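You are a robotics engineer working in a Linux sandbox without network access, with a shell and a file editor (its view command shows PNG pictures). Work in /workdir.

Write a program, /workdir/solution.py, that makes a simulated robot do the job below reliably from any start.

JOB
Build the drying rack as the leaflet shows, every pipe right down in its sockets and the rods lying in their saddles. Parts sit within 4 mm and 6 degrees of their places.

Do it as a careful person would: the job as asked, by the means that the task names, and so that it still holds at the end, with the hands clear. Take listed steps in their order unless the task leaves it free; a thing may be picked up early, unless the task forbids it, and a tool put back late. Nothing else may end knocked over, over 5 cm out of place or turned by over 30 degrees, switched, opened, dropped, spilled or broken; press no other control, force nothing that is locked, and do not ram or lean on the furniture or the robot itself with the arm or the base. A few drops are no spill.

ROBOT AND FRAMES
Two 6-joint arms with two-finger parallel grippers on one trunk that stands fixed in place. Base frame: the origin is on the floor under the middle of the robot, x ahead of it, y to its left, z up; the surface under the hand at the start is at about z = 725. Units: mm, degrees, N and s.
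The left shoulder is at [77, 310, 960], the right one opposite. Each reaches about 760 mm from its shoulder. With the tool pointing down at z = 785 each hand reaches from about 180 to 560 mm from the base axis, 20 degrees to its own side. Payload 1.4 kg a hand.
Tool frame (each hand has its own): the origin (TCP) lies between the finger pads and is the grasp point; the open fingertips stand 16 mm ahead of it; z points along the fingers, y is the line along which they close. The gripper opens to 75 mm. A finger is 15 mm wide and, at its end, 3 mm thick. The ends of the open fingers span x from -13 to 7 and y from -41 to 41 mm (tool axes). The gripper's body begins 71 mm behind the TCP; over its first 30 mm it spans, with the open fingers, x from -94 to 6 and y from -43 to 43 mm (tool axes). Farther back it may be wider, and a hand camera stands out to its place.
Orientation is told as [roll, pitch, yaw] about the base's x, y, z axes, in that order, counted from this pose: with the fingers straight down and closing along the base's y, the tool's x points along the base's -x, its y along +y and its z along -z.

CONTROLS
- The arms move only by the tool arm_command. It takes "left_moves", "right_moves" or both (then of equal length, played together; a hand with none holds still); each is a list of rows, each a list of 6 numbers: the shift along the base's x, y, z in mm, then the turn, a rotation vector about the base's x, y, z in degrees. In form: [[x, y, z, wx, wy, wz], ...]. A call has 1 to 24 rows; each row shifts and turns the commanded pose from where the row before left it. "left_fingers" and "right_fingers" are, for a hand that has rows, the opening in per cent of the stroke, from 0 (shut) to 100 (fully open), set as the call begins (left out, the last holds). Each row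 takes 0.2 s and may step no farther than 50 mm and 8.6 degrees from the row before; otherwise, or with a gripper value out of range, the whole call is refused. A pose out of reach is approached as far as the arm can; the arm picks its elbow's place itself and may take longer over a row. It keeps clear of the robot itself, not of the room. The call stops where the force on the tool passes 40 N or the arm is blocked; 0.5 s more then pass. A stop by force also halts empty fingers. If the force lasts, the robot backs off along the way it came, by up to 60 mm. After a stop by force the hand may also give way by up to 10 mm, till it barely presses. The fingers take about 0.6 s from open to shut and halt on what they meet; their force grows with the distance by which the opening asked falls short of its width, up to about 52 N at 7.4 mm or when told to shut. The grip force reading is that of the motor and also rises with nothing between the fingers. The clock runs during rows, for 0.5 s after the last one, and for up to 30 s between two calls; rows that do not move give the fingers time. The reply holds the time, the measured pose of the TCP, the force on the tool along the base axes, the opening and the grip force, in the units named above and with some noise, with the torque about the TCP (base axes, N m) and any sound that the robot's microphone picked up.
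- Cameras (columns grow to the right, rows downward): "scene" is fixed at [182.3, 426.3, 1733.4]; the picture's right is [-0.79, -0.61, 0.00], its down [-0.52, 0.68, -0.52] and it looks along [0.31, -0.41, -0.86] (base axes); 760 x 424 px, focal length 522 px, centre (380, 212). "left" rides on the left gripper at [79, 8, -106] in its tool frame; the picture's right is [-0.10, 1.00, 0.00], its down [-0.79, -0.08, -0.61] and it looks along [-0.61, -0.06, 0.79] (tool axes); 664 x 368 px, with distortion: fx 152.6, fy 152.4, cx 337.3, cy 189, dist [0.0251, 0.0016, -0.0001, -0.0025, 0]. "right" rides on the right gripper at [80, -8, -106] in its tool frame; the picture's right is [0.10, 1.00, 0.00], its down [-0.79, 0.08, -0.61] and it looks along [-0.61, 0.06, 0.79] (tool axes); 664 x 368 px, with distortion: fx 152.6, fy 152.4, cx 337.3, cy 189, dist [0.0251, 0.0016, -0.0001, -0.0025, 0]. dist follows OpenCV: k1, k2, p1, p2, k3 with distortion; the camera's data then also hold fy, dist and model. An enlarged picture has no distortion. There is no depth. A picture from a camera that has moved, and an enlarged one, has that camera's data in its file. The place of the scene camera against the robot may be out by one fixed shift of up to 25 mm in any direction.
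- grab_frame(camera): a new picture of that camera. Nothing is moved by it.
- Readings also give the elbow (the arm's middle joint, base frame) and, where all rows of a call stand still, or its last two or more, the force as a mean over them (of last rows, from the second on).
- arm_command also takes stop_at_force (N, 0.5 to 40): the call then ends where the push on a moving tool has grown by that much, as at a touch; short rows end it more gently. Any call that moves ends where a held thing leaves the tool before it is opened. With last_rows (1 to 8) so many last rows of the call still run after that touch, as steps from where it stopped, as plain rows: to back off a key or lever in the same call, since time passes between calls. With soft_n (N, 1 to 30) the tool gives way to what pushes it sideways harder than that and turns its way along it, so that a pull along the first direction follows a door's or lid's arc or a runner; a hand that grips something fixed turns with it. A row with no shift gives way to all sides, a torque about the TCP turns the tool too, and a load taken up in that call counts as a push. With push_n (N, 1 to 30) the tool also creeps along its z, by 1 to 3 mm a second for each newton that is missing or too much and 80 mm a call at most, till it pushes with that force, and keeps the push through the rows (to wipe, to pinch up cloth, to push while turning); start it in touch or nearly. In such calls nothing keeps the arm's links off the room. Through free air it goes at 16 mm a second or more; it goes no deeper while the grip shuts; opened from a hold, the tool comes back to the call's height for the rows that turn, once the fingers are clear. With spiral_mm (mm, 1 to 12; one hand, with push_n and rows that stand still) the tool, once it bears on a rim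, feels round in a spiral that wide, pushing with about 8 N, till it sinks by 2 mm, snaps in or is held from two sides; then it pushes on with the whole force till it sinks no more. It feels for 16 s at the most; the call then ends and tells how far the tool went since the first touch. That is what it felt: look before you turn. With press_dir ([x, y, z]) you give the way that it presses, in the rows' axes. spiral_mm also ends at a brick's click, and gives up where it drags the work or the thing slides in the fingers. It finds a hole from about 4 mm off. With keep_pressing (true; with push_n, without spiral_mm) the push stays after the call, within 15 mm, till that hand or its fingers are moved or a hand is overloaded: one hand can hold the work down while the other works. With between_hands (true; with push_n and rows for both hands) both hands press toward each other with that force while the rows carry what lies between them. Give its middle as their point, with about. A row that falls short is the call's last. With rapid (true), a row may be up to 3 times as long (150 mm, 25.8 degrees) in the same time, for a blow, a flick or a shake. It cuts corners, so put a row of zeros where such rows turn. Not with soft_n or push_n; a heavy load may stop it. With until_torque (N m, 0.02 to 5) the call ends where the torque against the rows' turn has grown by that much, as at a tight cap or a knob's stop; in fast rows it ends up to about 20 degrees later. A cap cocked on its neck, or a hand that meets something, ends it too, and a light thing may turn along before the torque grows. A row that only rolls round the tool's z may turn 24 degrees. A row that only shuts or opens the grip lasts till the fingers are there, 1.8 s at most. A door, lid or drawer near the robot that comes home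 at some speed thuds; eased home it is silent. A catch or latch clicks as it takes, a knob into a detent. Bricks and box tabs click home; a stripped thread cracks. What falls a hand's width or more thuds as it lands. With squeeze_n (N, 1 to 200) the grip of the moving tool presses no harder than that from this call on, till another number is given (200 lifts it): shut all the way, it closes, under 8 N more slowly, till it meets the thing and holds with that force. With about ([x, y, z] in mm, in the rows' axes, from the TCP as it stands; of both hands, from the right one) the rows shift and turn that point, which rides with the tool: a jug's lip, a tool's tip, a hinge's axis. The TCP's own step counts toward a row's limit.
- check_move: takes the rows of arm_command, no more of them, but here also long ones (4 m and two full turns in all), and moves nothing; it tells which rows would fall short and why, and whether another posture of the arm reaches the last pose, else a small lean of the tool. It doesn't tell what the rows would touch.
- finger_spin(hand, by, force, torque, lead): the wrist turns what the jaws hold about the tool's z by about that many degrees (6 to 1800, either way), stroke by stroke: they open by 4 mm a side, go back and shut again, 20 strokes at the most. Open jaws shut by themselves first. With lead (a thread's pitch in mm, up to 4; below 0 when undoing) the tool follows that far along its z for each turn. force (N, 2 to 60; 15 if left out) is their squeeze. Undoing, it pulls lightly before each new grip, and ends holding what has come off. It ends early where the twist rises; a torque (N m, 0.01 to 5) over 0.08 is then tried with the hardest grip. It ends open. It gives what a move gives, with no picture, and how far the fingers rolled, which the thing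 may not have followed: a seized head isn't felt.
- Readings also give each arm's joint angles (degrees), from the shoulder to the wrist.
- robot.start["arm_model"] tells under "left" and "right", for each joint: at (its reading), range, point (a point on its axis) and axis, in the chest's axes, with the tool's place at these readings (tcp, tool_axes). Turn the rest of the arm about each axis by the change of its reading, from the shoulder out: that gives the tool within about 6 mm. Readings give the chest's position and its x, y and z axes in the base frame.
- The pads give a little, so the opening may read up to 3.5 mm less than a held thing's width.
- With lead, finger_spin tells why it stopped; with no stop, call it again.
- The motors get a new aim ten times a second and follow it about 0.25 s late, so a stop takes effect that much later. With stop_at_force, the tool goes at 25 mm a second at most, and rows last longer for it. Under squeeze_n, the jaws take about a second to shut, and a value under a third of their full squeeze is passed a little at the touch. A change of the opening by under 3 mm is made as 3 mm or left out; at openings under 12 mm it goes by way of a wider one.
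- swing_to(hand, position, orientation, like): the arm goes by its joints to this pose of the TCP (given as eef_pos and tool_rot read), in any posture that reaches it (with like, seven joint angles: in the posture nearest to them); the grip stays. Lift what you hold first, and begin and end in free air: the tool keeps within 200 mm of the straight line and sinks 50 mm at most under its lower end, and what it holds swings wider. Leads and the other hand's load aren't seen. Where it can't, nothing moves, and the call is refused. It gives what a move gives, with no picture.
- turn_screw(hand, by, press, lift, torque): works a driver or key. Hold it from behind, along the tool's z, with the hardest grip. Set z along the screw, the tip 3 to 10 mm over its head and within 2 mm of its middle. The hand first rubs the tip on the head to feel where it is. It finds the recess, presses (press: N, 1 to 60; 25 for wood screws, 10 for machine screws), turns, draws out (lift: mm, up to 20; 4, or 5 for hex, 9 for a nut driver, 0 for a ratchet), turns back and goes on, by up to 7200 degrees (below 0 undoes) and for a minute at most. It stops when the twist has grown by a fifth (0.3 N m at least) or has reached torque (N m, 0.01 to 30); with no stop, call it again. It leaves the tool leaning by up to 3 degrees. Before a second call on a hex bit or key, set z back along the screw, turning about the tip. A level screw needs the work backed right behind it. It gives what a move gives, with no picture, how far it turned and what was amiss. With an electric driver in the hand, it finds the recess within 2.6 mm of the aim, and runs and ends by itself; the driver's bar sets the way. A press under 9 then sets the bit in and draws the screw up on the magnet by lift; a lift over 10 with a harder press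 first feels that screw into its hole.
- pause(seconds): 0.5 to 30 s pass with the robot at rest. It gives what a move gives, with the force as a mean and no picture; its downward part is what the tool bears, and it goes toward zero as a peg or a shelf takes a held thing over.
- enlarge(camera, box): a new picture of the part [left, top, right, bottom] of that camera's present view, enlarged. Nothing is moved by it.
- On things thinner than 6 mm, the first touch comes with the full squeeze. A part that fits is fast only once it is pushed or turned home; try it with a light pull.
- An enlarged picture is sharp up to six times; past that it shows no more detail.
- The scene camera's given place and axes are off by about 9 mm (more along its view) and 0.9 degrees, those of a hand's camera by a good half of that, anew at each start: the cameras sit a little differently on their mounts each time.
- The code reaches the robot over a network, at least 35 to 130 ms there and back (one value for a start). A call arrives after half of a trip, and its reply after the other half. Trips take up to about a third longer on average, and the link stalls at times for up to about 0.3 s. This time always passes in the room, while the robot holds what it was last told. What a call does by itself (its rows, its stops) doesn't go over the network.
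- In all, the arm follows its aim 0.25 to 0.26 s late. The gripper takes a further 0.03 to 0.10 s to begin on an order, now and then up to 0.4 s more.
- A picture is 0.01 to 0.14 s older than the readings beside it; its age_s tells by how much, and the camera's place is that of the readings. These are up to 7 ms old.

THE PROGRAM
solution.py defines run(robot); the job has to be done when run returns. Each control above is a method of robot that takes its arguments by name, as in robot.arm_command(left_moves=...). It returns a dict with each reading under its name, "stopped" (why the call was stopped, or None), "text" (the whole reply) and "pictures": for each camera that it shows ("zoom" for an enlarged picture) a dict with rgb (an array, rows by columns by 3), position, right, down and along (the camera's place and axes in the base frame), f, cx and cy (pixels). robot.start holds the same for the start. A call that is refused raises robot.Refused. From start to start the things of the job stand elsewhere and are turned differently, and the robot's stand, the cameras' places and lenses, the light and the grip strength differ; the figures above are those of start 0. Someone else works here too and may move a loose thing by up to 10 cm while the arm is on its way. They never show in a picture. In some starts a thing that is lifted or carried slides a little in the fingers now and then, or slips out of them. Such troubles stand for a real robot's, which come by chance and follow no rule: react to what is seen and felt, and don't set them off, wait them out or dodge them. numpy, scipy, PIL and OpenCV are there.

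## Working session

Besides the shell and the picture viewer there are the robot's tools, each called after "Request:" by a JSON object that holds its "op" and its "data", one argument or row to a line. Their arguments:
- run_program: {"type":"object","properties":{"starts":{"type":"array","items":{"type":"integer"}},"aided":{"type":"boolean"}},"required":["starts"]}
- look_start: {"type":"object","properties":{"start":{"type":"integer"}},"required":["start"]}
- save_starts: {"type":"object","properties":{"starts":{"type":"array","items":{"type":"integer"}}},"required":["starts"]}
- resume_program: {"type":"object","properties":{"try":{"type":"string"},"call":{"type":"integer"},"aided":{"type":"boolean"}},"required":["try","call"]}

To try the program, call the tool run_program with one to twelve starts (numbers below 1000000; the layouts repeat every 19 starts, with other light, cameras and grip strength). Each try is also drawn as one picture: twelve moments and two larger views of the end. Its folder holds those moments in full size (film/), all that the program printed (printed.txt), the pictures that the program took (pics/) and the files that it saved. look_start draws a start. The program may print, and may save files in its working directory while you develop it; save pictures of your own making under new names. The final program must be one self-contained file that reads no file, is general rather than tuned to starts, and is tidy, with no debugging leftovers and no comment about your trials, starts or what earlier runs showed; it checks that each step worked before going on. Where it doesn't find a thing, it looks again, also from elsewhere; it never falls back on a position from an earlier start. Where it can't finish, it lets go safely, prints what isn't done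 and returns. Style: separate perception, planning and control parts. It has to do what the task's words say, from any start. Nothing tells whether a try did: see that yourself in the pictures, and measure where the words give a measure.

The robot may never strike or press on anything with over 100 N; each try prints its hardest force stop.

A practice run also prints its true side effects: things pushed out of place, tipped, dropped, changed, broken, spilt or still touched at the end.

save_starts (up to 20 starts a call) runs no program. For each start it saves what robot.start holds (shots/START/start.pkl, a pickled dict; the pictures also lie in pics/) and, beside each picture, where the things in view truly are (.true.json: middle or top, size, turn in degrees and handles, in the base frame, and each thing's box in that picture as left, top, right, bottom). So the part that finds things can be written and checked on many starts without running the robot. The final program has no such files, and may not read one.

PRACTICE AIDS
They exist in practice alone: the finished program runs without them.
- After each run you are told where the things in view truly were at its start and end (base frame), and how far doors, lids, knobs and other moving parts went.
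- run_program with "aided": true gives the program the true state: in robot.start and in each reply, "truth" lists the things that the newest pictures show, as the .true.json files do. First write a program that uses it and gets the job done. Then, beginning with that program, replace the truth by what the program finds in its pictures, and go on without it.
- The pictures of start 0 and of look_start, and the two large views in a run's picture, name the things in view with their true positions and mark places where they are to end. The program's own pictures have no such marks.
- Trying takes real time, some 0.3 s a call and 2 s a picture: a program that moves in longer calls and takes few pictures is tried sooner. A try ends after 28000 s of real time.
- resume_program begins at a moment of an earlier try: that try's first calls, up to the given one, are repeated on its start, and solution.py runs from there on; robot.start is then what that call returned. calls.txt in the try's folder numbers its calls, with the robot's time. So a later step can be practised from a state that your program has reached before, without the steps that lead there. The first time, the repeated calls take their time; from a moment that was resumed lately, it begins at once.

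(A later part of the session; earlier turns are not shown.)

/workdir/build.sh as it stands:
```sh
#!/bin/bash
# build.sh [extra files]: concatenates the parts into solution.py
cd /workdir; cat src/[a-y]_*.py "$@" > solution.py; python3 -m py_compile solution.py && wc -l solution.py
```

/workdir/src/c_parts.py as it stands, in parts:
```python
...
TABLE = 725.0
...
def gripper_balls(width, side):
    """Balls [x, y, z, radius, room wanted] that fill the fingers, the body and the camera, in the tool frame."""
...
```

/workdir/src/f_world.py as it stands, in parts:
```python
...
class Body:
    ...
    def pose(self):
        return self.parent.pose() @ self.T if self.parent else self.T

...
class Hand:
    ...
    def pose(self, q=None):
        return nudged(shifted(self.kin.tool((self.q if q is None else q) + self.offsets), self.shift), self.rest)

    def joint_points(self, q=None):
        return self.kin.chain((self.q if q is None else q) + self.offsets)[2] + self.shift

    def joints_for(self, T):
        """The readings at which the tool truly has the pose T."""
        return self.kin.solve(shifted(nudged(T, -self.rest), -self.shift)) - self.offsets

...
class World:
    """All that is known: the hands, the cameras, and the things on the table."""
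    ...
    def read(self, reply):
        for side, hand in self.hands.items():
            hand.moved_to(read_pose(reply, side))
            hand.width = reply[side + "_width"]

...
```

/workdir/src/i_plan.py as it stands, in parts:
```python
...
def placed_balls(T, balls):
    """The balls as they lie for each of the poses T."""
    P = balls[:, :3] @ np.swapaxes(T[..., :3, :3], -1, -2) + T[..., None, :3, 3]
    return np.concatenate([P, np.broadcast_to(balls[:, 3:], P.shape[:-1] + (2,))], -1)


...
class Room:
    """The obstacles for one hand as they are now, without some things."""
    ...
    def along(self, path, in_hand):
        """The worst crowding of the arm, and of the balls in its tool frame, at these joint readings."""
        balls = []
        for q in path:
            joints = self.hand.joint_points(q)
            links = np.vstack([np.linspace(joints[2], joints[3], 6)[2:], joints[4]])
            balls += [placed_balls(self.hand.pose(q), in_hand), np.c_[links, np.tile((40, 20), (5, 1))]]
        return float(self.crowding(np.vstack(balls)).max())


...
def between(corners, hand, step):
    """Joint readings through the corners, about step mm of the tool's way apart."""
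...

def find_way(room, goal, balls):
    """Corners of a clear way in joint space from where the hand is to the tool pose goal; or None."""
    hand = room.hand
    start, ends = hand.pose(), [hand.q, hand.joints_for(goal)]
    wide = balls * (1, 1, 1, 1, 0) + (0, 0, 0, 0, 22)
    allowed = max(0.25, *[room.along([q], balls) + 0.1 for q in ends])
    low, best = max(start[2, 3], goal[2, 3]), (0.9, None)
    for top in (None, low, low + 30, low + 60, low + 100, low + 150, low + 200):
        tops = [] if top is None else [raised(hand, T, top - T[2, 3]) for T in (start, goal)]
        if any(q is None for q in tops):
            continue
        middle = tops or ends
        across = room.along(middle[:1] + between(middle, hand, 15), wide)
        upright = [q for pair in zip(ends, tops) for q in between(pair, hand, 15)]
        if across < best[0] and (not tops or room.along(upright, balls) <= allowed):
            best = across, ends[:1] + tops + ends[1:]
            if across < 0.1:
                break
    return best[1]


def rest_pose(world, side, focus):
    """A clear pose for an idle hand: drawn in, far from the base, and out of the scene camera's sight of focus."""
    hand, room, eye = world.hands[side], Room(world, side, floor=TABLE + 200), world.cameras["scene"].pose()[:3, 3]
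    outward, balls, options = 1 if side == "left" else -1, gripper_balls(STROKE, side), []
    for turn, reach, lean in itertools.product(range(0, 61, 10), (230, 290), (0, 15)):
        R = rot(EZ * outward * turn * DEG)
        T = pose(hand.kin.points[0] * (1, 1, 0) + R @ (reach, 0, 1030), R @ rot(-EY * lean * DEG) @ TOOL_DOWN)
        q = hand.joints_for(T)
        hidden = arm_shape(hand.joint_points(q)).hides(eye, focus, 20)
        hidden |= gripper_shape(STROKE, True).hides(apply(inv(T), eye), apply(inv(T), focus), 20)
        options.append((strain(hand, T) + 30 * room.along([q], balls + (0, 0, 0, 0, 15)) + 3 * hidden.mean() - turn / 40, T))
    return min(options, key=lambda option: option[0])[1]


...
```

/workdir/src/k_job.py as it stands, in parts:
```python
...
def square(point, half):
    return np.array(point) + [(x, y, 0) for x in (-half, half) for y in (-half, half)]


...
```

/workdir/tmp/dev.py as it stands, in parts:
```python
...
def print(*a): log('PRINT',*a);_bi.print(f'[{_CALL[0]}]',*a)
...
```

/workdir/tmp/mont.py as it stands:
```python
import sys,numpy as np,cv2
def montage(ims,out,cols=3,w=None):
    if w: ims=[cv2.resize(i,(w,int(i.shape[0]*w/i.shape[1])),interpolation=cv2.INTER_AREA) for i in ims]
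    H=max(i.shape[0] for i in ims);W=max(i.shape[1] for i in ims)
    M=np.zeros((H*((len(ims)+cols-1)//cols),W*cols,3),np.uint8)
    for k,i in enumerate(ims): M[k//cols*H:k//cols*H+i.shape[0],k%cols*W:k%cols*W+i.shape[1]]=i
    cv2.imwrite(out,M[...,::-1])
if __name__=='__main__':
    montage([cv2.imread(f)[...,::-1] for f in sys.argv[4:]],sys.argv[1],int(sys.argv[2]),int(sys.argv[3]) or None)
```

```bash
cd /workdir && cat tmp/fake.py; cat tmp/lib.py; cat tmp/truth.py; ls tmp runs
```

```text
from lib import *
st=pickle.load(open('/workdir/shots/6/start.pkl','rb'));w=World(st)
for s in w.hands:
    t=time.time();T=rest_pose(w,s,square((470,30,TABLE),100));print(T[:3,3],time.time()-t,find_way(Room(w,s),T,gripper_balls(75,s)))
import sys,pickle,time,glob,os
for _f in sorted(glob.glob('/workdir/src/[a-y]_*.py')): exec(compile(open(_f).read(),_f,'exec'))
sys.path.insert(0,'/workdir/tmp')
from mont import montage
from scipy.optimize import least_squares
np.set_printoptions(precision=2,suppress=True,linewidth=200)
U6=np.r_[1,1,1,DEG,DEG,DEG]
def drawfit(F,T=None,z=1,im=None,col=(255,0,255),spacing=5):
    T=F.T if T is None else T
    if im is None: im=cv2.resize(F.picture.rgb,None,fx=z,fy=z,interpolation=cv2.INTER_CUBIC)
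    P=F.samples(T,spacing=spacing)[0]
    for u in (F.picture.project(P+T[:3,3])+.5)*z-.5: cv2.circle(im,(int(u[0]*8),int(u[1]*8)),4,col,-1,cv2.LINE_AA,3)
    return im
exec(open('/workdir/tmp/truth.py').read())
def truth_things(start):
    """(kind, pose) from the true lists"""
    out=[];base=None
    for t in start:
        c=np.array(t['centre']);yaw=t['yaw']*DEG
        if t['name']=='drying rack base': base=flat_pose(c[0],c[1],TABLE,yaw)
        elif 'pipe' in t['name']: out.append((LONG if 'long' in t['name'] else SHORT,pose((c[0],c[1],TABLE+12+t['size'][2]/2))))
        elif 'rail' in t['name']: out.append((TEE if 'tee' in t['name'] else ELBOW,flat_pose(c[0],c[1],TABLE+22,yaw+np.pi/2)@LEVEL))
        elif 'rod' in t['name']: out.append((ROD,flat_pose(c[0],c[1],748,yaw)@LEVEL))
    return base,out
def load_truth(n):
    import json
    seen={}
    for cam in ('scene','left','right'):
        for t in json.load(open(f'/workdir/shots/{n}/pics/000_{cam}.true.json'))['things']: seen[(t['name'],tuple(t['centre']))]=t
    return list(seen.values())
def fill_world(w,truth,err=1.0):
    base,parts=truth_things(truth)
    w.base=w.new(BASE,base,spread((err,err,0),(0,0,err)))
    for kind,T in parts:
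        w.new(kind.shape,T,spread((err,err,.3),(.2,.2,0 if kind in(LONG,SHORT) else err)),kind=kind)
        if kind is ROD: w.new(CRADLE,T,spread(0,0))
    P=np.array([T[:3,3] for k,T in parts if k in(LONG,SHORT)]);L=np.mean([T[:3,3] for k,T in parts if k is LONG],0)-P.mean(0)
    w.block=w.new(BLOCK,flat_pose(*P.mean(0)[:2],TABLE,np.arctan2(L[1],L[0])),spread((err,err,0),(0,0,err)))
runs:
002_start9
003_start9
004_start13
004_start9
005_start9
006_start9
007_start13
007_start9
008_start9
009_start13
009_start9
010_start13
010_start9
011_start0
011_start1
011_start11
011_start12
011_start16
011_start17
011_start2
011_start3
011_start4
011_start5
011_start6
011_start7

tmp:
a.png
an1.py
an2.py
an3.py
an4.py
an5.py
an6.py
an7.py
an8.py
an9.py
b.png
body1.py
dev.py
dims.py
exp1.py
exp2.py
exp3.py
exp4.py
exp5.py
exp6.py
fake.py
fits.pkl
foc.py
foc2.py
foc3.py
foc4.pkl
foc4.py
kin0.py
lib.py
m.png
mont.py
o1.txt
o2.txt
plot.py
room1.png
room1.py
room2.py
sc0.png
sc12.png
sc18.png
sc6.png
se1.py
se2.py
se2_0.pkl
se2_7.pkl
se3.py
se4.py
se4_0.png
se4_9.png
se5.py
se6.py
se7.py
se8.py
t1.py
t2.py
t3.py
t4.py
t5.py
t6.py
top0.png
top1.png
top11.png
top12.png
top16.png
top17.png
top2.png
top3.png
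top4.png
top5.png
top7.png
truth.py
vis0.py
```

```bash
cd /workdir/tmp && cat > fake.py <<'E'
from lib import *
st=pickle.load(open('/workdir/shots/6/start.pkl','rb'));w=World(st)
for s in w.hands:
    h=w.hands[s];room=Room(w,s);b=gripper_balls(75,s)
    t=time.time();T=rest_pose(w,s,square((470,30,TABLE),100));print(h.pose()[:3,3],T[:3,3],time.time()-t,find_way(room,T,b))
    path=[h.q]+between([h.q,h.joints_for(T)],h,15)
    print([round(room.along([q],b),2) for q in path]);print([round(room.along([q],b*(1,1,1,1,0)+(0,0,0,0,22)),2) for q in path])
    print(h.joint_points(), w.right_end)
E
python3 fake.py
```

```text
[202.  520.4 973.8] [ 205.26  551.04 1030.  ] 0.12859010696411133 [array([-0.87,  0.06,  1.79,  1.29,  1.58, -0.85]), array([-1.05,  0.01,  1.6 ,  1.27,  1.57,  0.  ])]
[0.0, 0.0, 0.0, 0.0, 0.0, 0.0, 0.0, 0.0, 0.0, 0.0, 0.0, 0.0, 0.0, 0.0, 0.0, 0.0]
[0.0, 0.0, 0.0, 0.0, 0.0, 0.0, 0.0, 0.0, 0.0, 0.0, 0.0, 0.0, 0.0, 0.0, 0.0, 0.0]
[[  60.26  299.89  919.  ]
 [  73.25  315.09  959.9 ]
 [  83.68  327.52 1223.41]
 [ 246.82  519.68 1213.81]
 [ 272.44  549.92 1139.94]
 [ 246.66  520.03 1104.51]] -488.8
[ 383.1 -428.8  946.7] [ 276.27 -378.78 1030.  ] 0.14257597923278809 None
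[1.05, 0.64, 0.21, 0.0, 0.0, 0.0, 0.0, 0.0, 0.0, 0.0, 0.0]
[1.02, 0.87, 0.7, 0.53, 0.34, 0.14, 0.0, 0.0, 0.0, 0.0, 0.0]
[[  60.14 -300.11  919.  ]
 [  79.04 -306.71  959.9 ]
 [ 186.4  -344.   1198.12]
 [ 424.4  -426.9  1187.37]
 [ 462.63 -440.28 1113.93]
 [ 425.7  -427.66 1078.17]] -488.8
```

```bash
cd /workdir && python3 - <<'E'
import re
p='src/i_plan.py';s=open(p).read()
s=s.replace('''        """The worst crowding of the arm, and of the balls in its tool frame, at these joint readings."""''','''        """The worst crowding of the arm, and of the balls in its tool frame, at each of these joint readings."""''')
s=s.replace('''            balls += [placed_balls(self.hand.pose(q), in_hand), np.c_[links, np.tile((40, 20), (5, 1))]]
        return float(self.crowding(np.vstack(balls)).max())''','''            balls.append(np.vstack([placed_balls(self.hand.pose(q), in_hand), np.c_[links, np.tile((40, 20), (5, 1))]]))
        return self.crowding(np.array(balls)).max(1)''')
s=s.replace('''    allowed = max(0.25, *[room.along([q], balls) + 0.1 for q in ends])''','''    allowed = max(0.25, room.along(ends, balls).max() + 0.1)''')
s=s.replace('''        across = room.along(middle[:1] + between(middle, hand, 15), wide)
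''','''        across = worst_between(room.along(middle[:1] + between(middle, hand, 15), wide))
''')
s=s.replace("room.along(upright, balls) <= allowed","room.along(upright, balls).max() <= allowed")
s=s.replace('''def find_way(room''','''def worst_between(crowding):
    """The worst crowding on a way, but for the stretches that lead briskly out of a tight start and into a tight end."""
    for _ in range(2):
        while len(crowding) > 1 and crowding[1] < min(crowding[0] - 0.1, 0.9):
            crowding = crowding[1:]
        crowding = crowding[::-1]
    return crowding.max()


def find_way(room''')
s=s.replace("30 * room.along([q], balls + (0, 0, 0, 0, 15))","30 * room.along([q], balls + (0, 0, 0, 0, 15))[0]")
open(p,'w').write(s)
E
cd tmp && cat > fake.py <<'E'
from lib import *
for n in range(19):
  st=pickle.load(open(f'/workdir/shots/{n}/start.pkl','rb'));w=World(st)
  for s in w.hands:
    h=w.hands[s];room=Room(w,s);b=gripper_balls(75,s)
    T=rest_pose(w,s,square((470,30,TABLE),100));c=find_way(room,T,b);print(n,s[0],h.pose()[:3,3].round(),T[:3,3].round(),c and len(c),end=' | ')
  print()
E
python3 fake.py; cd .. && ./build.sh tmp/dev.py
```

```text
0 l [344. 498. 947.] [ 205.  551. 1030.] 2 | 0 r [ 363. -150.  946.] [ 345. -350. 1030.] 2 | 
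1 l [314. 533. 947.] [ 205.  551. 1030.] 2 | 1 r [320. -87. 946.] [ 345. -350. 1030.] 2 | 
2 l [305. 547. 948.] [ 205.  551. 1030.] 2 | 2 r [ 306. -127. 1008.] [ 346. -350. 1030.] 2 | 
3 l [360. 164. 947.] [ 205.  551. 1030.] 2 | 3 r [ 308. -125.  946.] [ 346. -350. 1030.] 2 | 
4 l [ 300.  256. 1022.] [ 205.  551. 1030.] 2 | 4 r [ 292. -416.  962.] [ 276. -379. 1030.] 2 | 
5 l [361. 156. 945.] [ 205.  551. 1030.] 2 | 5 r [ 278. -444. 1002.] [ 332. -399. 1030.] 2 | 
6 l [202. 520. 974.] [ 205.  551. 1030.] 2 | 6 r [ 383. -429.  947.] [ 276. -379. 1030.] 2 | 
7 l [ 338.  257. 1016.] [ 205.  551. 1030.] 2 | 7 r [ 263.  -68. 1005.] [ 286. -340. 1030.] 2 | 
8 l [212. 509. 999.] [ 205.  551. 1030.] 2 | 8 r [ 376. -449.  947.] [ 333. -399. 1030.] 2 | 
9 l [221. 509. 992.] [ 205.  551. 1030.] 2 | 9 r [ 369. -457.  949.] [ 259. -415. 1030.] None | 
10 l [256. 476. 998.] [ 205.  551. 1030.] 2 | 10 r [ 363. -151.  946.] [ 346. -350. 1030.] 2 | 
11 l [ 264.  460. 1005.] [ 205.  551. 1030.] 2 | 11 r [ 262. -467.  970.] [ 259. -415. 1030.] 2 | 
12 l [286. 423. 993.] [ 205.  551. 1030.] 2 | 12 r [ 294. -158. 1008.] [ 346. -350. 1030.] 2 | 
13 l [ 216.  508. 1013.] [ 205.  551. 1030.] 2 | 13 r [ 295. -409.  984.] [ 286. -340. 1030.] 2 | 
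14 l [ 294.  158. 1007.] [ 205.  551. 1030.] 2 | 14 r [262. -64. 972.] [ 345. -350. 1030.] 2 | 
15 l [328. 300. 975.] [ 205.  551. 1030.] 2 | 15 r [270. -11. 946.] [ 287. -340. 1030.] 2 | 
16 l [ 241.  486. 1002.] [ 205.  551. 1030.] 2 | 16 r [ 312. -114.  945.] [ 345. -350. 1030.] 2 | 
17 l [237. 497. 991.] [ 175.  499. 1030.] 2 | 17 r [ 284. -431.  943.] [ 276. -379. 1030.] 2 | 
18 l [262. 462. 993.] [ 205.  551. 1030.] 2 | 18 r [ 302. -139. 1010.] [ 346. -350. 1030.] 2 | 
1993 solution.py
```

```bash
cd /workdir/tmp && cat > f2.py <<'E'
from lib import *
st=pickle.load(open('/workdir/shots/9/start.pkl','rb'));w=World(st)
for s in ['right']:
    h=w.hands[s];room=Room(w,s);b=gripper_balls(75,s)
    t=time.time();T=rest_pose(w,s,square((470,30,TABLE),100));print(h.pose()[:3,3],T[:3,3],time.time()-t,find_way(room,T,b))
    path=[h.q]+between([h.q,h.joints_for(T)],h,15)
    print(room.along(path,b));print(room.along(path,b*(1,1,1,1,0)+(0,0,0,0,22)))
    print(h.joint_points(), w.right_end)
E
python3 f2.py
```

```text
[ 368.9 -456.7  949.2] [ 259.33 -415.11 1030.  ] 0.19123220443725586 None
[1.05 0.93 0.74 0.47 0.25 0.07 0.   0.   0.   0.   0.  ]
[1.02 0.97 0.9  0.8  0.68 0.53 0.36 0.16 0.04 0.   0.  ]
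[[  60.14 -300.11  919.  ]
 [  78.44 -308.11  959.9 ]
 [ 179.52 -352.7  1199.71]
 [ 410.14 -454.5  1189.87]
 [ 447.31 -470.88 1116.55]
 [ 411.48 -455.39 1080.67]] -516.7
```

```bash
cd /workdir && sed -i 's/crowding\[1\] < min(crowding\[0\] - 0.1, 0.9)/crowding[1] < crowding[0] - 0.04/; s/that lead briskly out of/that lead straight out of/' src/i_plan.py && cd tmp && python3 fake.py | grep -c None; cd .. && ./build.sh tmp/dev.py && cp -r src bak/src3
```

```text
0
1993 solution.py
```

Request:
{"op": "run_program", "data": {
  "starts": [1,2,3,9]
}}

```text
start 1: the program ran to its end; ended at 261 s after 111 calls; force stops 0; side effects: none; picture: runs/012_start1/film.png
truly, at the start (base frame, mm): drying rack base middle [507.0, 4.0, 745.0], turned -89.0 degrees; long pipe middle [449.0, 260.0, 794.0], turned -95.0 degrees; long pipe middle [445.0, 204.0, 794.0], turned -95.0 degrees; long pipe middle [509.0, 255.0, 794.0], turned -95.0 degrees; long pipe middle [504.0, 200.0, 794.0], turned -95.0 degrees; tee rail middle [337.0, 331.0, 750.0], turned -94.0 degrees; drying rod middle [381.0, -207.0, 748.0], turned 0.0 degrees; tee rail middle [329.0, 476.0, 750.0], turned -107.0 degrees; drying rod middle [381.0, -247.0, 748.0], turned 0.0 degrees; short pipe middle [330.0, 270.0, 779.0], turned -95.0 degrees; short pipe middle [325.0, 214.0, 779.0], turned -95.0 degrees; short pipe middle [389.0, 265.0, 779.0], turned -95.0 degrees; short pipe middle [385.0, 209.0, 779.0], turned -95.0 degrees; elbow rail middle [496.0, -502.0, 750.0], turned -85.0 degrees; drying rod middle [381.0, -287.0, 748.0], turned 0.0 degrees; elbow rail middle [465.0, -406.0, 750.0], turned -105.0 degrees
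truly, at the end (base frame, mm): drying rack base middle [507.0, 4.0, 745.0], turned -89.0 degrees; long pipe middle [449.0, 260.0, 794.0], turned -95.0 degrees; long pipe middle [445.0, 204.0, 794.0], turned -95.0 degrees; long pipe middle [509.0, 255.0, 794.0], turned -95.0 degrees; long pipe middle [504.0, 200.0, 794.0], turned -95.0 degrees; tee rail middle [337.0, 331.0, 750.0], turned -94.0 degrees; drying rod middle [381.0, -207.0, 748.0], turned 0.0 degrees; tee rail middle [329.0, 476.0, 750.0], turned -107.0 degrees; drying rod middle [381.0, -247.0, 748.0], turned 0.0 degrees; short pipe middle [330.0, 270.0, 779.0], turned -95.0 degrees; short pipe middle [325.0, 214.0, 779.0], turned -95.0 degrees; short pipe middle [389.0, 265.0, 779.0], turned -95.0 degrees; short pipe middle [385.0, 209.0, 779.0], turned -95.0 degrees; elbow rail middle [496.0, -502.0, 750.0], turned -85.0 degrees; drying rod middle [381.0, -287.0, 748.0], turned 0.0 degrees; elbow rail middle [465.0, -406.0, 750.0], turned -105.0 degrees
[62] trouble: no long pipe can be brought to its place
[64] trouble: no long pipe can be brought to its place
[66] trouble: no long pipe can be brought to its place
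[68] trouble: no long pipe can be brought to its place
[70] trouble: no long pipe can be brought to its place
[72] trouble: no long pipe can be brought to its place
[74] trouble: no long pipe can be brought to its place
[76] trouble: no long pipe can be brought to its place
[78] trouble: no long pipe can be brought to its place
[80] trouble: no long pipe can be brought to its place
[82] trouble: no long pipe can be brought to its place
[84] trouble: no long pipe can be brought to its place
[86] trouble: no long pipe can be brought to its place
[88] trouble: no long pipe can be brought to its place
[90] trouble: no long pipe can be brought to its place
[92] trouble: no long pipe can be brought to its place
[94] trouble: no long pipe can be brought to its place
[96] trouble: no long pipe can be brought to its place
[98] trouble: no long pipe can be brought to its place
[100] trouble: no long pipe can be brought to its place
[102] trouble: no long pipe can be brought to its place
[104] trouble: no long pipe can be brought to its place
[106] trouble: no long pipe can be brought to its place
[108] trouble: no long pipe can be brought to its place
[110] trouble: no long pipe can be brought to its place
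    ~~~~~~~~~~~~~~^^
  File "solution.py", line 1928, in run
    worker.park(arm)
    ~~~~~~~~~~~^^^^^
  File "solution.py", line 1664, in park
    self.go(arm, rest_pose(self.world, arm.side, focus), alone=False)
    ~~~~~~~^^^^^^^^^^^^^^^^^^^^^^^^^^^^^^^^^^^^^^^^^^^^^^^^^^^^^^^^^^
  File "solution.py", line 1658, in go
    raise Failed("the arm fell short")
<run_path>.Failed: the arm fell short

start 2: the program ran to its end; ended at 273 s after 110 calls; force stops 0; side effects: none; picture: runs/012_start2/film.png
truly, at the start (base frame, mm): drying rack base middle [471.0, 25.0, 745.0], turned -3.0 degrees; long pipe middle [521.0, 297.0, 794.0], turned -73.0 degrees; long pipe middle [537.0, 243.0, 794.0], turned -73.0 degrees; long pipe middle [578.0, 315.0, 794.0], turned -73.0 degrees; long pipe middle [595.0, 261.0, 794.0], turned -73.0 degrees; tee rail middle [440.0, 412.0, 750.0], turned -86.0 degrees; drying rod middle [474.0, -141.0, 748.0], turned 3.0 degrees; tee rail middle [434.0, 533.0, 750.0], turned -123.0 degrees; drying rod middle [476.0, -181.0, 748.0], turned 3.0 degrees; short pipe middle [406.0, 261.0, 779.0], turned -73.0 degrees; short pipe middle [423.0, 208.0, 779.0], turned -73.0 degrees; short pipe middle [464.0, 279.0, 779.0], turned -73.0 degrees; short pipe middle [480.0, 225.0, 779.0], turned -73.0 degrees; elbow rail middle [438.0, -325.0, 750.0], turned -93.0 degrees; drying rod middle [478.0, -221.0, 748.0], turned 3.0 degrees; elbow rail middle [528.0, -407.0, 750.0], turned -95.0 degrees
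truly, at the end (base frame, mm): drying rack base middle [471.0, 25.0, 745.0], turned -3.0 degrees; long pipe middle [521.0, 297.0, 794.0], turned -73.0 degrees; long pipe middle [537.0, 243.0, 794.0], turned -73.0 degrees; long pipe middle [578.0, 315.0, 794.0], turned -73.0 degrees; long pipe middle [595.0, 261.0, 794.0], turned -73.0 degrees; tee rail middle [440.0, 412.0, 750.0], turned -86.0 degrees; drying rod middle [474.0, -141.0, 748.0], turned 3.0 degrees; tee rail middle [434.0, 533.0, 750.0], turned -123.0 degrees; drying rod middle [476.0, -181.0, 748.0], turned 3.0 degrees; short pipe middle [406.0, 261.0, 779.0], turned -73.0 degrees; short pipe middle [423.0, 208.0, 779.0], turned -73.0 degrees; short pipe middle [464.0, 279.0, 779.0], turned -73.0 degrees; short pipe middle [480.0, 225.0, 779.0], turned -73.0 degrees; elbow rail middle [438.0, -325.0, 750.0], turned -93.0 degrees; drying rod middle [478.0, -221.0, 748.0], turned 3.0 degrees; elbow rail middle [528.0, -407.0, 750.0], turned -95.0 degrees
[61] trouble: no long pipe can be brought to its place
[63] trouble: no long pipe can be brought to its place
[65] trouble: no long pipe can be brought to its place
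[67] trouble: no long pipe can be brought to its place
[69] trouble: no long pipe can be brought to its place
[71] trouble: no long pipe can be brought to its place
[73] trouble: no long pipe can be brought to its place
[75] trouble: no long pipe can be brought to its place
[77] trouble: no long pipe can be brought to its place
[79] trouble: no long pipe can be brought to its place
[81] trouble: no long pipe can be brought to its place
[83] trouble: no long pipe can be brought to its place
[85] trouble: no long pipe can be brought to its place
[87] trouble: no long pipe can be brought to its place
[89] trouble: no long pipe can be brought to its place
[91] trouble: no long pipe can be brought to its place
[93] trouble: no long pipe can be brought to its place
[95] trouble: no long pipe can be brought to its place
[97] trouble: no long pipe can be brought to its place
[99] trouble: no long pipe can be brought to its place
[101] trouble: no long pipe can be brought to its place
[103] trouble: no long pipe can be brought to its place
[105] trouble: no long pipe can be brought to its place
[107] trouble: no long pipe can be brought to its place
[109] trouble: no long pipe can be brought to its place
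    ~~~~~~~~~~~~~~^^
  File "solution.py", line 1928, in run
    worker.park(arm)
    ~~~~~~~~~~~^^^^^
  File "solution.py", line 1664, in park
    self.go(arm, rest_pose(self.world, arm.side, focus), alone=False)
    ~~~~~~~^^^^^^^^^^^^^^^^^^^^^^^^^^^^^^^^^^^^^^^^^^^^^^^^^^^^^^^^^^
  File "solution.py", line 1658, in go
    raise Failed("the arm fell short")
<run_path>.Failed: the arm fell short

start 3: the program ran to its end; ended at 303 s after 113 calls; force stops 0; side effects: none; picture: runs/012_start3/film.png
truly, at the start (base frame, mm): drying rack base middle [391.0, -11.0, 745.0], turned -89.0 degrees; long pipe middle [417.0, 242.0, 794.0], turned -93.0 degrees; long pipe middle [414.0, 186.0, 794.0], turned -93.0 degrees; long pipe middle [477.0, 239.0, 794.0], turned -93.0 degrees; long pipe middle [474.0, 183.0, 794.0], turned -93.0 degrees; tee rail middle [418.0, 325.0, 750.0], turned -96.0 degrees; drying rod middle [415.0, -200.0, 748.0], turned 0.0 degrees; tee rail middle [471.0, 435.0, 750.0], turned -89.0 degrees; drying rod middle [415.0, -240.0, 748.0], turned 0.0 degrees; short pipe middle [297.0, 249.0, 779.0], turned -93.0 degrees; short pipe middle [294.0, 193.0, 779.0], turned -93.0 degrees; short pipe middle [357.0, 246.0, 779.0], turned -93.0 degrees; short pipe middle [354.0, 190.0, 779.0], turned -93.0 degrees; elbow rail middle [398.0, -391.0, 750.0], turned -89.0 degrees; drying rod middle [415.0, -280.0, 748.0], turned 0.0 degrees; elbow rail middle [380.0, -488.0, 750.0], turned -64.0 degrees
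truly, at the end (base frame, mm): drying rack base middle [391.0, -11.0, 745.0], turned -89.0 degrees; long pipe middle [417.0, 242.0, 794.0], turned -93.0 degrees; long pipe middle [414.0, 186.0, 794.0], turned -93.0 degrees; long pipe middle [477.0, 239.0, 794.0], turned -93.0 degrees; long pipe middle [474.0, 183.0, 794.0], turned -93.0 degrees; tee rail middle [418.0, 325.0, 750.0], turned -96.0 degrees; drying rod middle [415.0, -200.0, 748.0], turned 0.0 degrees; tee rail middle [471.0, 435.0, 750.0], turned -89.0 degrees; drying rod middle [415.0, -240.0, 748.0], turned 0.0 degrees; short pipe middle [297.0, 249.0, 779.0], turned -93.0 degrees; short pipe middle [294.0, 193.0, 779.0], turned -93.0 degrees; short pipe middle [357.0, 246.0, 779.0], turned -93.0 degrees; short pipe middle [354.0, 190.0, 779.0], turned -93.0 degrees; elbow rail middle [398.0, -391.0, 750.0], turned -89.0 degrees; drying rod middle [415.0, -280.0, 748.0], turned 0.0 degrees; elbow rail middle [380.0, -488.0, 750.0], turned -64.0 degrees
[64] trouble: no long pipe can be brought to its place
[66] trouble: no long pipe can be brought to its place
[68] trouble: no long pipe can be brought to its place
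[70] trouble: no long pipe can be brought to its place
[72] trouble: no long pipe can be brought to its place
[74] trouble: no long pipe can be brought to its place
[76] trouble: no long pipe can be brought to its place
[78] trouble: no long pipe can be brought to its place
[80] trouble: no long pipe can be brought to its place
[82] trouble: no long pipe can be brought to its place
[84] trouble: no long pipe can be brought to its place
[86] trouble: no long pipe can be brought to its place
[88] trouble: no long pipe can be brought to its place
[90] trouble: no long pipe can be brought to its place
[92] trouble: no long pipe can be brought to its place
[94] trouble: no long pipe can be brought to its place
[96] trouble: no long pipe can be brought to its place
[98] trouble: no long pipe can be brought to its place
[100] trouble: no long pipe can be brought to its place
[102] trouble: no long pipe can be brought to its place
[104] trouble: no long pipe can be brought to its place
[106] trouble: no long pipe can be brought to its place
[108] trouble: no long pipe can be brought to its place
[110] trouble: no long pipe can be brought to its place
[112] trouble: no long pipe can be brought to its place

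start 9: the program ran to its end; ended at 274 s after 112 calls; force stops 0; side effects: none; picture: runs/012_start9/film.png
truly, at the start (base frame, mm): drying rack base middle [483.0, 98.0, 745.0], turned -80.0 degrees; long pipe middle [480.0, 388.0, 794.0], turned -88.0 degrees; long pipe middle [482.0, 332.0, 794.0], turned -88.0 degrees; long pipe middle [540.0, 390.0, 794.0], turned -88.0 degrees; long pipe middle [542.0, 334.0, 794.0], turned -88.0 degrees; tee rail middle [258.0, 374.0, 750.0], turned 9.0 degrees; drying rod middle [480.0, -102.0, 748.0], turned 0.0 degrees; tee rail middle [472.0, 465.0, 750.0], turned 83.0 degrees; drying rod middle [480.0, -142.0, 748.0], turned 0.0 degrees; short pipe middle [360.0, 383.0, 779.0], turned -88.0 degrees; short pipe middle [362.0, 327.0, 779.0], turned -88.0 degrees; short pipe middle [420.0, 386.0, 779.0], turned -88.0 degrees; short pipe middle [422.0, 330.0, 779.0], turned -88.0 degrees; elbow rail middle [471.0, -312.0, 750.0], turned 63.0 degrees; drying rod middle [480.0, -182.0, 748.0], turned 0.0 degrees; elbow rail middle [485.0, -433.0, 750.0], turned -75.0 degrees
truly, at the end (base frame, mm): drying rack base middle [483.0, 98.0, 745.0], turned -80.0 degrees; long pipe middle [480.0, 388.0, 794.0], turned -88.0 degrees; long pipe middle [482.0, 332.0, 794.0], turned -88.0 degrees; long pipe middle [540.0, 390.0, 794.0], turned -88.0 degrees; long pipe middle [542.0, 334.0, 794.0], turned -88.0 degrees; tee rail middle [258.0, 374.0, 750.0], turned 9.0 degrees; drying rod middle [480.0, -102.0, 748.0], turned 0.0 degrees; tee rail middle [472.0, 465.0, 750.0], turned 83.0 degrees; drying rod middle [480.0, -142.0, 748.0], turned 0.0 degrees; short pipe middle [360.0, 383.0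, 779.0], turned -88.0 degrees; short pipe middle [362.0, 327.0, 779.0], turned -88.0 degrees; short pipe middle [420.0, 386.0, 779.0], turned -88.0 degrees; short pipe middle [422.0, 330.0, 779.0], turned -88.0 degrees; elbow rail middle [471.0, -312.0, 750.0], turned 63.0 degrees; drying rod middle [480.0, -182.0, 748.0], turned 0.0 degrees; elbow rail middle [485.0, -433.0, 750.0], turned -75.0 degrees
[63] trouble: no long pipe can be brought to its place
[65] trouble: no long pipe can be brought to its place
[67] trouble: no long pipe can be brought to its place
[69] trouble: no long pipe can be brought to its place
[71] trouble: no long pipe can be brought to its place
[73] trouble: no long pipe can be brought to its place
[75] trouble: no long pipe can be brought to its place
[77] trouble: no long pipe can be brought to its place
[79] trouble: no long pipe can be brought to its place
[81] trouble: no long pipe can be brought to its place
[83] trouble: no long pipe can be brought to its place
[85] trouble: no long pipe can be brought to its place
[87] trouble: no long pipe can be brought to its place
[89] trouble: no long pipe can be brought to its place
[91] trouble: no long pipe can be brought to its place
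[93] trouble: no long pipe can be brought to its place
[95] trouble: no long pipe can be brought to its place
[97] trouble: no long pipe can be brought to its place
[99] trouble: no long pipe can be brought to its place
[101] trouble: no long pipe can be brought to its place
[103] trouble: no long pipe can be brought to its place
[105] trouble: no long pipe can be brought to its place
[107] trouble: no long pipe can be brought to its place
[109] trouble: no long pipe can be brought to its place
[111] trouble: no long pipe can be brought to its place
    ~~~~~~~~~~~~~~^^
  File "solution.py", line 1928, in run
    worker.park(arm)
    ~~~~~~~~~~~^^^^^
  File "solution.py", line 1664, in park
    self.go(arm, rest_pose(self.world, arm.side, focus), alone=False)
    ~~~~~~~^^^^^^^^^^^^^^^^^^^^^^^^^^^^^^^^^^^^^^^^^^^^^^^^^^^^^^^^^^
  File "solution.py", line 1658, in go
    raise Failed("the arm fell short")
<run_path>.Failed: the arm fell short
```

```bash
cd /workdir && grep -v RECOVER runs/012_start1/log.txt | grep -v PRINT | cut -c1-200 | head -120; grep SURVEYED runs/012_start*/log.txt | cut -c1-900
```

```text
[1 0s]    v1 s f722 base s0.81 w0.76 n160 sh0.56 z0.6 d[ 2.4 -1.1 -0.4 -0.2  0.1  1.3]
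[1 0s]    v1 NEW base s0.81 w0.76 [496.4  -1.1 724.6]
[1 0s] SURVEY ()
[2 0s]    v2 s f829 base s0.80 w0.78 n154 sh0.54 z0.3 d[-0.   0.1 -0.  -0.1  0.1  0. ]
[2 0s]    v2 NEW trial s0.80 w0.80 [407.2 232.6 725.8]
[2 0s]    v2 NEW tee rail#9 s0.61 w0.54 [322.9 498.4 747.2]
[2 0s]    v2 NEW tee rail#10 s0.58 w0.56 [330.2 354.2 746.6]
[2 0s]    v2 NEW elbow rail#11 s0.57 w0.47 [ 456.6 -386.3  746.8]
[2 0s]    v2 NEW elbow rail#12 s0.54 w0.37 [ 487.2 -483.3  747. ]
[3 0s]    v3 s f851 base s0.84 w0.80 n158 sh0.56 z0.2 d[-0.1  0.   0.3 -0.   0.   0. ]
[3 0s]    v3 s f851 block s0.72 w0.70 n34 sh1.00 z0.5 d[-0.4 -0.4  1.1 -0.   0.  -0. ]
[3 0s]    v3 s f851 tee rail#9 s0.67 w0.62 n172 sh1.00 z0.5 d[-0.1 -0.3  0.6  0.3 -0.1  0. ]
[3 0s]    v3 s f851 tee rail#10 s0.58 w0.56 n156 sh1.00 z0.4 d[-0.1 -0.2  0.6  0.2 -0.1  0. ]
[3 0s]    v3 s f851 tee rail#10? s0.59 w0.56 n156 sh1.00 z0.4 d[-0.1 -0.3  0.7  0.2 -0.1  0.1]
[4 0s]    v4 s f802 base s0.84 w0.81 n158 sh0.56 z0.1 d[ 0.1  0.  -0.2 -0.   0.  -0. ]
[4 0s]    v4 s f802 block s0.80 w0.77 n34 sh1.00 z0.3 d[-0.3 -0.2  1.   0.   0.  -0. ]
[4 0s]    v4 s f802 tee rail#10 s0.54 w0.53 n156 sh1.00 z0.2 d[ 0.1  0.1 -0.2  0.1 -0.1 -0. ]
[4 0s]    v4 s f802 tee rail#10? s0.54 w0.53 n156 sh1.00 z0.2 d[ 0.1  0.1 -0.2  0.1 -0.1 -0. ]
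[4 0s]    v4 s f802 elbow rail#11 s0.56 w0.47 n110 sh1.00 z0.3 d[ 0.2 -0.1 -0.4  0.   0.1 -0. ]
[4 0s]    v4 s f802 elbow rail#11? s0.57 w0.48 n110 sh1.00 z0.1 d[ 0.4 -0.1 -0.2  0.   0.  -0. ]
[4 0s]    v4 s f802 elbow rail#12 s0.46 w0.37 n121 sh1.00 z0.5 d[ 0.3 -0.1 -0.2 -0.1  0.   0.1]
[4 0s]    v4 s f802 elbow rail#12? s0.45 w0.34 n121 sh1.00 z0.2 d[ 1.1 -0.1 -0.2 -0.1  0.1  0.2]
[7 36s]    v5 l f485 fingers s0.76 w0.76 n179 sh0.99 z1.4 d[-3.3  3.9  4.2 -0.3  0.   0.3]
[7 36s]    v5 NEW fingers s0.76 w0.76 [432.6  83.1 990.1]
[8 36s]    v6 l f301 base s0.78 w0.77 n270 sh1.00 z5.2 d[  6.8 -25.4  -1.   -1.3   0.1   1.8]
[8 36s]    v6 l f301 base? s0.80 w0.80 n270 sh1.00 z2.4 d[  6.6 -25.2  -0.9  -1.1   0.3   1.8]
[10 42s]    v7 l f480 fingers s0.72 w0.72 n180 sh1.00 z0.8 d[ 0.1  0.1 -0.1  0.1 -0.1 -0.1]
[11 42s]    v8 l f432 base s0.79 w0.78 n342 sh1.00 z1.8 d[ 1.5 -2.4  2.8 -1.1 -0.6 -0.1]
[13 48s]    v9 l f291 tee rail#9 s0.58 w0.53 n164 sh1.00 z3.2 d[  0.8 -14.2  -1.9  -0.1  -0.1   0.3]
[13 48s]    v9 l f291 tee rail#9? s0.60 w0.56 n163 sh1.00 z1.5 d[  0.8 -14.5  -1.2   0.2   0.1   0.5]
[13 48s]    v9 l f291 tee rail#10 s0.73 w0.66 n125 sh0.75 z2.2 d[ 1.2 -0.3 -2.1  0.5  0.5  0.6]
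[16 59s]    v10 r f485 fingers s0.82 w0.82 n180 sh1.00 z1.8 d[ 2.1  2.7 -4.7  0.4  0.2 -0.4]
[16 59s]    v10 NEW fingers s0.82 w0.82 [ 421.4 -108.7  950.4]
[17 59s]    v11 r f359 base s0.81 w0.77 n285 sh1.00 z1.6 d[ 3.3  4.5  1.7  1.2  0.8 -2.8]
[19 63s]    v12 r f520 fingers s0.69 w0.69 n180 sh1.00 z1.4 d[ 0.3 -0.1 -0.3 -0.1 -0.2  0.3]
[20 63s]    v13 r f303 base s0.85 w0.84 n237 sh0.90 z1.5 d[ 0.1  1.5  2.6  0.7 -0.5 -0.2]
[22 67s]    v14 r f303 base s0.76 w0.73 n34 sh0.13 z3.1 d[ 1.4 -6.7 -2.9 -0.6  0.1 -0.7]
[22 67s]    v14 r f303 elbow rail#11 s0.49 w0.48 n96 sh1.00 z3.7 d[ 5.3 -8.3  2.9 -0.4  0.2  0.4]
[22 67s]    v14 r f303 elbow rail#11? s0.54 w0.54 n98 sh1.00 z1.4 d[  6.8 -11.1   0.3  -0.1  -0.1   0.9]
[22 67s]    v14 r f303 elbow rail#12 s0.26 w0.21 n120 sh1.00 z2.1 d[ 4.1 -3.5  2.2 -0.2  0.1  0.3]
[22 67s]    v14 r f303 elbow rail#12? s0.30 w0.25 n121 sh1.00 z1.0 d[ 5.9 -6.9  0.3 -0.  -0.   1.4]
[22 67s]    FORGET elbow rail#12 [ 490.7 -492.7  747. ]
[22 67s]    v14 NEW rod#12 s0.62 w0.60 [ 381.7 -247.5  747.8]
[22 67s]    v14 NEW rod#13 s0.69 w0.51 [ 381.3 -327.4  748.1]
[22 67s]    v14 NEW rod#14 s0.63 w0.53 [ 381.6 -287.3  748. ]
[24 72s]    v15 r f283 base s0.84 w0.82 n138 sh0.52 z1.8 d[-2.7  2.3 -1.6  0.1  0.3  0.5]
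[24 72s]    v15 r f283 elbow rail#11 s0.54 w0.49 n94 sh1.00 z0.9 d[-0.3  0.8 -0.7  0.1  0.  -0.2]
[24 72s]    v15 r f283 elbow rail#11? s0.55 w0.51 n94 sh1.00 z0.2 d[-0.7  1.5 -0.1 -0.   0.  -0.4]
[24 72s]    v15 r f283 rod#12 s0.64 w0.32 n135 sh1.00 z1.9 d[-0.5  1.3 -0.2 -0.  -0.3 -0.2]
[24 72s]    v15 r f283 rod#12? s0.67 w0.32 n135 sh1.00 z0.3 d[-0.5  1.8 -0.1 -0.  -0.2 -0.3]
[24 72s]    v15 r f283 rod#13 s0.72 w0.34 n132 sh1.00 z0.4 d[-0.1  0.2 -0.1  0.  -0.1  0.1]
[24 72s]    v15 r f283 rod#13? s0.71 w0.33 n134 sh1.00 z0.1 d[-0.1  0.3 -0.  -0.  -0.1  0.1]
[24 72s]    v15 r f283 rod#14 s0.58 w0.30 n134 sh1.00 z0.3 d[-0.3  0.1  0.1 -0.  -0.2  0. ]
[24 72s]    v15 r f283 rod#14? s0.58 w0.32 n134 sh1.00 z0.2 d[-0.3  0.2  0.  -0.  -0.1  0. ]
[24 72s]    v15 NEW rod#15 s0.70 w0.38 [ 381.4 -205.5  748. ]
[26 77s]    v16 r f281 base s0.84 w0.83 n152 sh0.57 z0.8 d[ 0.  -1.1 -0.3 -0.1  0.1  0.1]
[26 77s]    v16 r f281 elbow rail#11 s0.48 w0.46 n85 sh0.90 z0.4 d[-0.  -0.1  0.4 -0.  -0.1  0. ]
[26 77s]    v16 r f281 elbow rail#11? s0.46 w0.43 n85 sh0.90 z0.2 d[ 0.1 -0.5  0.1  0.  -0.1 -0. ]
[26 77s]    v16 r f281 rod#12 s0.73 w0.38 n128 sh1.00 z0.4 d[ 0.2 -0.  -0.5  0.  -0.1 -0. ]
[26 77s]    v16 r f281 rod#12? s0.73 w0.38 n128 sh1.00 z0.1 d[ 0.3  0.1 -0.2  0.  -0.  -0.1]
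[26 77s]    v16 r f281 rod#13 s0.70 w0.30 n128 sh1.00 z0.2 d[ 0.2 -0.2 -0.2  0.   0.  -0. ]
[26 77s]    v16 r f281 rod#13? s0.70 w0.30 n128 sh1.00 z0.2 d[ 0.2 -0.3 -0.2  0.   0.   0. ]
[26 77s]    v16 r f281 rod#14 s0.65 w0.39 n124 sh1.00 z0.3 d[ 0.1 -0.2 -0.2  0.   0.  -0. ]
[26 77s]    v16 r f281 rod#14? s0.68 w0.42 n124 sh1.00 z0.3 d[ 0.2 -0.8 -0.4  0.  -0.   0.3]
[26 77s]    v16 r f281 rod#15 s0.75 w0.37 n129 sh1.00 z0.3 d[ 0.2 -0.1 -0.2  0.  -0.1 -0. ]
[26 77s]    v16 r f281 rod#15? s0.75 w0.38 n129 sh1.00 z0.1 d[ 0.2 -0.2 -0.1  0.  -0.1 -0. ]
[29 89s]    v17 l f287 base s0.70 w0.70 n223 sh0.85 z1.3 d[-1.3  1.7 -2.8  0.4  0.3 -0.1]
[29 89s]    v17 l f287 block s0.26 w0.19 n34 sh1.00 z0.7 d[ 1.9 -0.  -0.1  0.  -0.1 -0.1]
[29 89s]    v17 l f287 block? s0.67 w0.67 n34 sh1.00 z1.1 d[ 0.9 -9.9  0.3  0.   0.   0.1]
[29 89s]    v17 l f287 tee rail#10 s0.59 w0.56 n100 sh0.65 z4.7 d[ 4.2 -9.3 -1.3 -0.4 -0.3 -0.2]
[29 89s]    v17 l f287 tee rail#10? s0.59 w0.56 n100 sh0.65 z1.2 d[ 3.8 -9.7 -0.2 -0.1 -0.1 -0.1]
[29 89s]    v17 l f287 elbow rail#11 s0.30 w0.30 n84 sh0.82 z0.4 d[ 0.4  0.1  0.2 -0.   0.1  0.1]
[29 89s]    v17 l f287 elbow rail#11? s0.32 w0.32 n83 sh0.81 z0.2 d[ 1.2 -0.3  0.1 -0.   0.   0.8]
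[29 89s]    v17 l f287 rod#12 s0.51 w0.08 n130 sh0.92 z1.7 d[-0.1 -0.3  1.9 -0.1  0.1  0. ]
[29 89s]    v17 l f287 rod#12? s0.57 w0.12 n131 sh0.93 z0.6 d[ 0.5 -5.1 -0.3  0.  -0.   0. ]
[29 89s]    v17 l f287 rod#13 s0.55 w0.15 n141 sh1.00 z1.6 d[ 0.1 -0.5  1.9 -0.2  0.1  0.1]
[29 89s]    v17 l f287 rod#13? s0.61 w0.19 n133 sh1.00 z0.6 d[ 0.5 -4.7  0.2 -0.  -0.1  0.4]
[29 89s]    v17 l f287 rod#14 s0.50 w0.21 n141 sh1.00 z1.6 d[-0.2 -0.3  2.  -0.2  0.1  0. ]
[29 89s]    v17 l f287 rod#14? s0.62 w0.27 n129 sh1.00 z0.8 d[ 0.3 -6.   0.3 -0.  -0.   1.4]
[29 89s]    v17 l f287 rod#15 s0.69 w0.17 n113 sh0.81 z1.7 d[ 0.2 -0.5  1.6 -0.1  0.2  0. ]
[29 89s]    v17 l f287 rod#15? s0.71 w0.16 n114 sh0.81 z0.4 d[ 0.5 -3.8 -0.2  0.  -0.   0.2]
[29 89s]    FORGET elbow rail#11 [ 466.5 -403.4  747.1]
[29 89s]    FORGET rod#12 [ 380.9 -244.   747.8]
[29 89s]    FORGET rod#13 [ 380.9 -324.3  748.1]
[31 93s]    v18 l f302 base s0.80 w0.78 n262 sh1.00 z1.6 d[ 1.9 -0.8 -0.9  0.1  0.1 -0. ]
[31 93s]    v18 l f302 block s0.53 w0.53 n19 sh0.45 z0.9 d[-0.2 -0.7 -0.2 -0.   0.  -0.1]
[31 93s]    v18 l f302 rod#14 s0.39 w0.20 n54 sh0.41 z0.4 d[ 0.   0.2 -0.3  0.   0.   0. ]
[31 93s]    v18 l f302 rod#14? s0.34 w0.12 n56 sh0.42 z0.9 d[ 8.1  1.5  0.1 -0.  -0.   0.7]
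[31 93s]    v18 l f302 rod#15 s0.38 w0.20 n64 sh0.48 z0.2 d[-0.1 -0.1  0.  -0.   0.  -0. ]
[31 93s]    v18 l f302 rod#15? s0.39 w0.15 n62 sh0.47 z0.1 d[-0.3 -0.8 -0.  -0.   0.   0.2]
[34 104s]    v19 r f288 base s0.75 w0.73 n221 sh0.85 z0.7 d[-1.6  0.8 -0.8 -0.   0.2  0.2]
[34 104s]    v19 r f288 block s0.55 w0.55 n32 sh0.94 z0.8 d[ 1.1  0.3 -0.2  0.  -0.  -0.1]
[34 104s]    v19 r f288 block? s0.63 w0.63 n31 sh0.91 z0.3 d[ 2.5 -0.2  0.1  0.   0.  -0. ]
[34 104s]    v19 r f288 tee rail#9 s0.34 w0.33 n172 sh1.00 z0.7 d[-1.2 -0.8  0.9  0.1  0.   0.1]
[34 104s]    v19 r f288 tee rail#9? s0.34 w0.33 n173 sh1.00 z0.6 d[-1.  -0.8  0.9  0.1  0.2  1.4]
[34 104s]    v19 r f288 tee rail#10 s0.25 w0.19 n165 sh1.00 z0.6 d[0.3 0.  0.1 0.  0.1 0. ]
[34 104s]    v19 r f288 tee rail#10? s0.28 w0.25 n163 sh0.95 z1.8 d[ -1.1 -10.5  -0.1   0.    0.   -6.9]
[34 104s]    v19 r f288 rod#14 s0.65 w0.54 n102 sh0.74 z2.7 d[ 0.1  5.4  0.9  0.   0.5 -1.3]
[34 104s]    v19 r f288 rod#15 s0.54 w0.45 n137 sh1.00 z0.8 d[ 0.3  0.6 -0.1  0.   0.1 -0.1]
[34 104s]    v19 r f288 rod#15? s0.51 w0.39 n137 sh1.00 z0.2 d[ 0.4  0.7 -0.2  0.  -0.  -0.2]
[34 104s]    FORGET tee rail#10 [335.3 336.2 746.9]
[34 104s]    v19 NEW rod#10 s0.83 w0.67 [ 381.6 -324.1  748.3]
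[34 104s]    v19 NEW rod#13 s0.65 w0.57 [ 380.8 -243.3  748.3]
[34 104s]    v19 NEW elbow rail#12 s0.65 w0.54 [ 466.9 -403.3  747. ]
[36 111s]    v20 r f285 base s0.80 w0.78 n154 sh0.59 z3.2 d[ 2.5 -6.7 -2.  -0.5 -0.  -0.4]
[36 111s]    v20 r f285 rod#14 s0.63 w0.37 n137 sh1.00 z0.4 d[ 0.   0.  -0.4  0.  -0.   0.1]
[36 111s]    v20 r f285 rod#14? s0.62 w0.35 n137 sh1.00 z0.2 d[-0.1  0.  -0.3  0.   0.   0.2]
[36 111s]    v20 r f285 rod#15 s0.48 w0.31 n137 sh1.00 z0.4 d[-0.  -0.  -0.2  0.  -0.   0. ]
[36 111s]    v20 r f285 rod#15? s0.50 w0.32 n137 sh1.00 z0.3 d[-0.2  0.1 -0.2  0.   0.1  0.2]
[36 111s]    v20 r f285 rod#10 s0.73 w0.40 n137 sh1.00 z0.7 d[-0.6  0.1 -0.3  0.  -0.2  0.2]
[36 111s]    v20 r f285 rod#10? s0.72 w0.35 n136 sh1.00 z0.2 d[-0.7  0.3 -0.2  0.  -0.1  0.3]
[36 111s]    v20 r f285 rod#13 s0.58 w0.36 n137 sh1.00 z0.6 d[ 0.  -0.1 -0.3  0.  -0.   0.1]
[36 111s]    v20 r f285 rod#13? s0.58 w0.38 n137 sh1.00 z0.1 d[-0.1 -0.2 -0.1  0.   0.   0.2]
[36 111s]    v20 r f285 elbow rail#12 s0.65 w0.58 n94 sh0.92 z0.9 d[-0.1 -0.4  0.2  0.1 -0.1  0.1]
[38 117s]    v21 r f301 base s0.81 w0.80 n262 sh1.00 z1.6 d[-0.2  2.8  0.9  0.2  0.   0.3]
[38 117s]    v21 r f301 block s0.67 w0.67 n19 sh0.56 z0.1 d[ 0.   0.   0.1  0.  -0.   0. ]
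[38 117s]    v21 r f301 rod#14 s0.77 w0.66 n56 sh0.34 z0.7 d[ 0.3  0.2  0.3 -0.  -0.1  0.1]
[38 117s]    v21 r f301 rod#15 s0.75 w0.64 n71 sh0.44 z0.4 d[-0.1 -0.1  0.2 -0.   0.  -0. ]
[38 117s]    v21 r f301 rod#10 s0.76 w0.66 n45 sh0.29 z0.5 d[ 0.1  0.2  0.1 -0.  -0.   0.1]
[38 117s]    v21 r f301 rod#13 s0.77 w0.68 n64 sh0.39 z0.5 d[-0.1 -0.1  0.3 -0.  -0.1 -0. ]
runs/012_start1/log.txt:[62 171s] SURVEYED [('base', 16, 507, 8, 725), ('block', 5, 416, 239, 725), ('tee rail#9', 8, 328, 480, 747), ('rod#14', 12, 381, -284, 749), ('rod#15', 10, 382, -203, 749), ('rod#10', 8, 381, -324, 748), ('rod#13', 7, 382, -243, 748), ('elbow rail#12', 7, 467, -403, 748), ('tee rail#11', 4, 337, 335, 747), ('elbow rail#16', 4, 498, -499, 747)] ends -581.8227129803954 649.3029892695924
runs/012_start2/log.txt:[61 181s] SURVEYED [('base', 18, 472, 24, 725), ('rod#10', 12, 481, -263, 749), ('rod#11', 13, 477, -185, 749), ('rod#12', 13, 479, -223, 749), ('elbow rail#13', 11, 439, -327, 748), ('elbow rail#14', 8, 529, -410, 748), ('tee rail#15', 5, 441, 410, 747), ('tee rail#8', 5, 435, 532, 747), ('rod#9', 4, 474, -143, 750)] ends -491.2089362490054 652.9133718509934
runs/012_start3/log.txt:[64 211s] SURVEYED [('base', 18, 397, -12, 725), ('rod#9', 13, 423, -321, 749), ('elbow rail#13', 8, 389, -491, 749), ('block', 4, 324, 217, 725), ('tee rail#15', 5, 422, 324, 747), ('tee rail#16', 5, 475, 435, 747), ('elbow rail#8', 5, 406, -393, 748), ('rod#12', 5, 422, -281, 748), ('rod#11', 4, 422, -241, 749), ('rod#10', 3, 422, -201, 749)] ends -625.4894840510029 596.3007264459691
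runs/012_start9/log.txt:[63 182s] SURVEYED [('base', 20, 492, 99, 725), ('tee rail#9', 7, 265, 374, 748), ('rod#12', 14, 490, -181, 749), ('block', 8, 458, 360, 725), ('rod#16', 10, 489, -104, 749), ('rod#14', 11, 489, -142, 750), ('elbow rail#10', 9, 483, -313, 748), ('rod#13', 10, 490, -221, 749), ('tee rail#15', 5, 480, 466, 747), ('elbow rail#11', 5, 498, -434, 748)] ends -556.8270244941416 659.3224657187966
```

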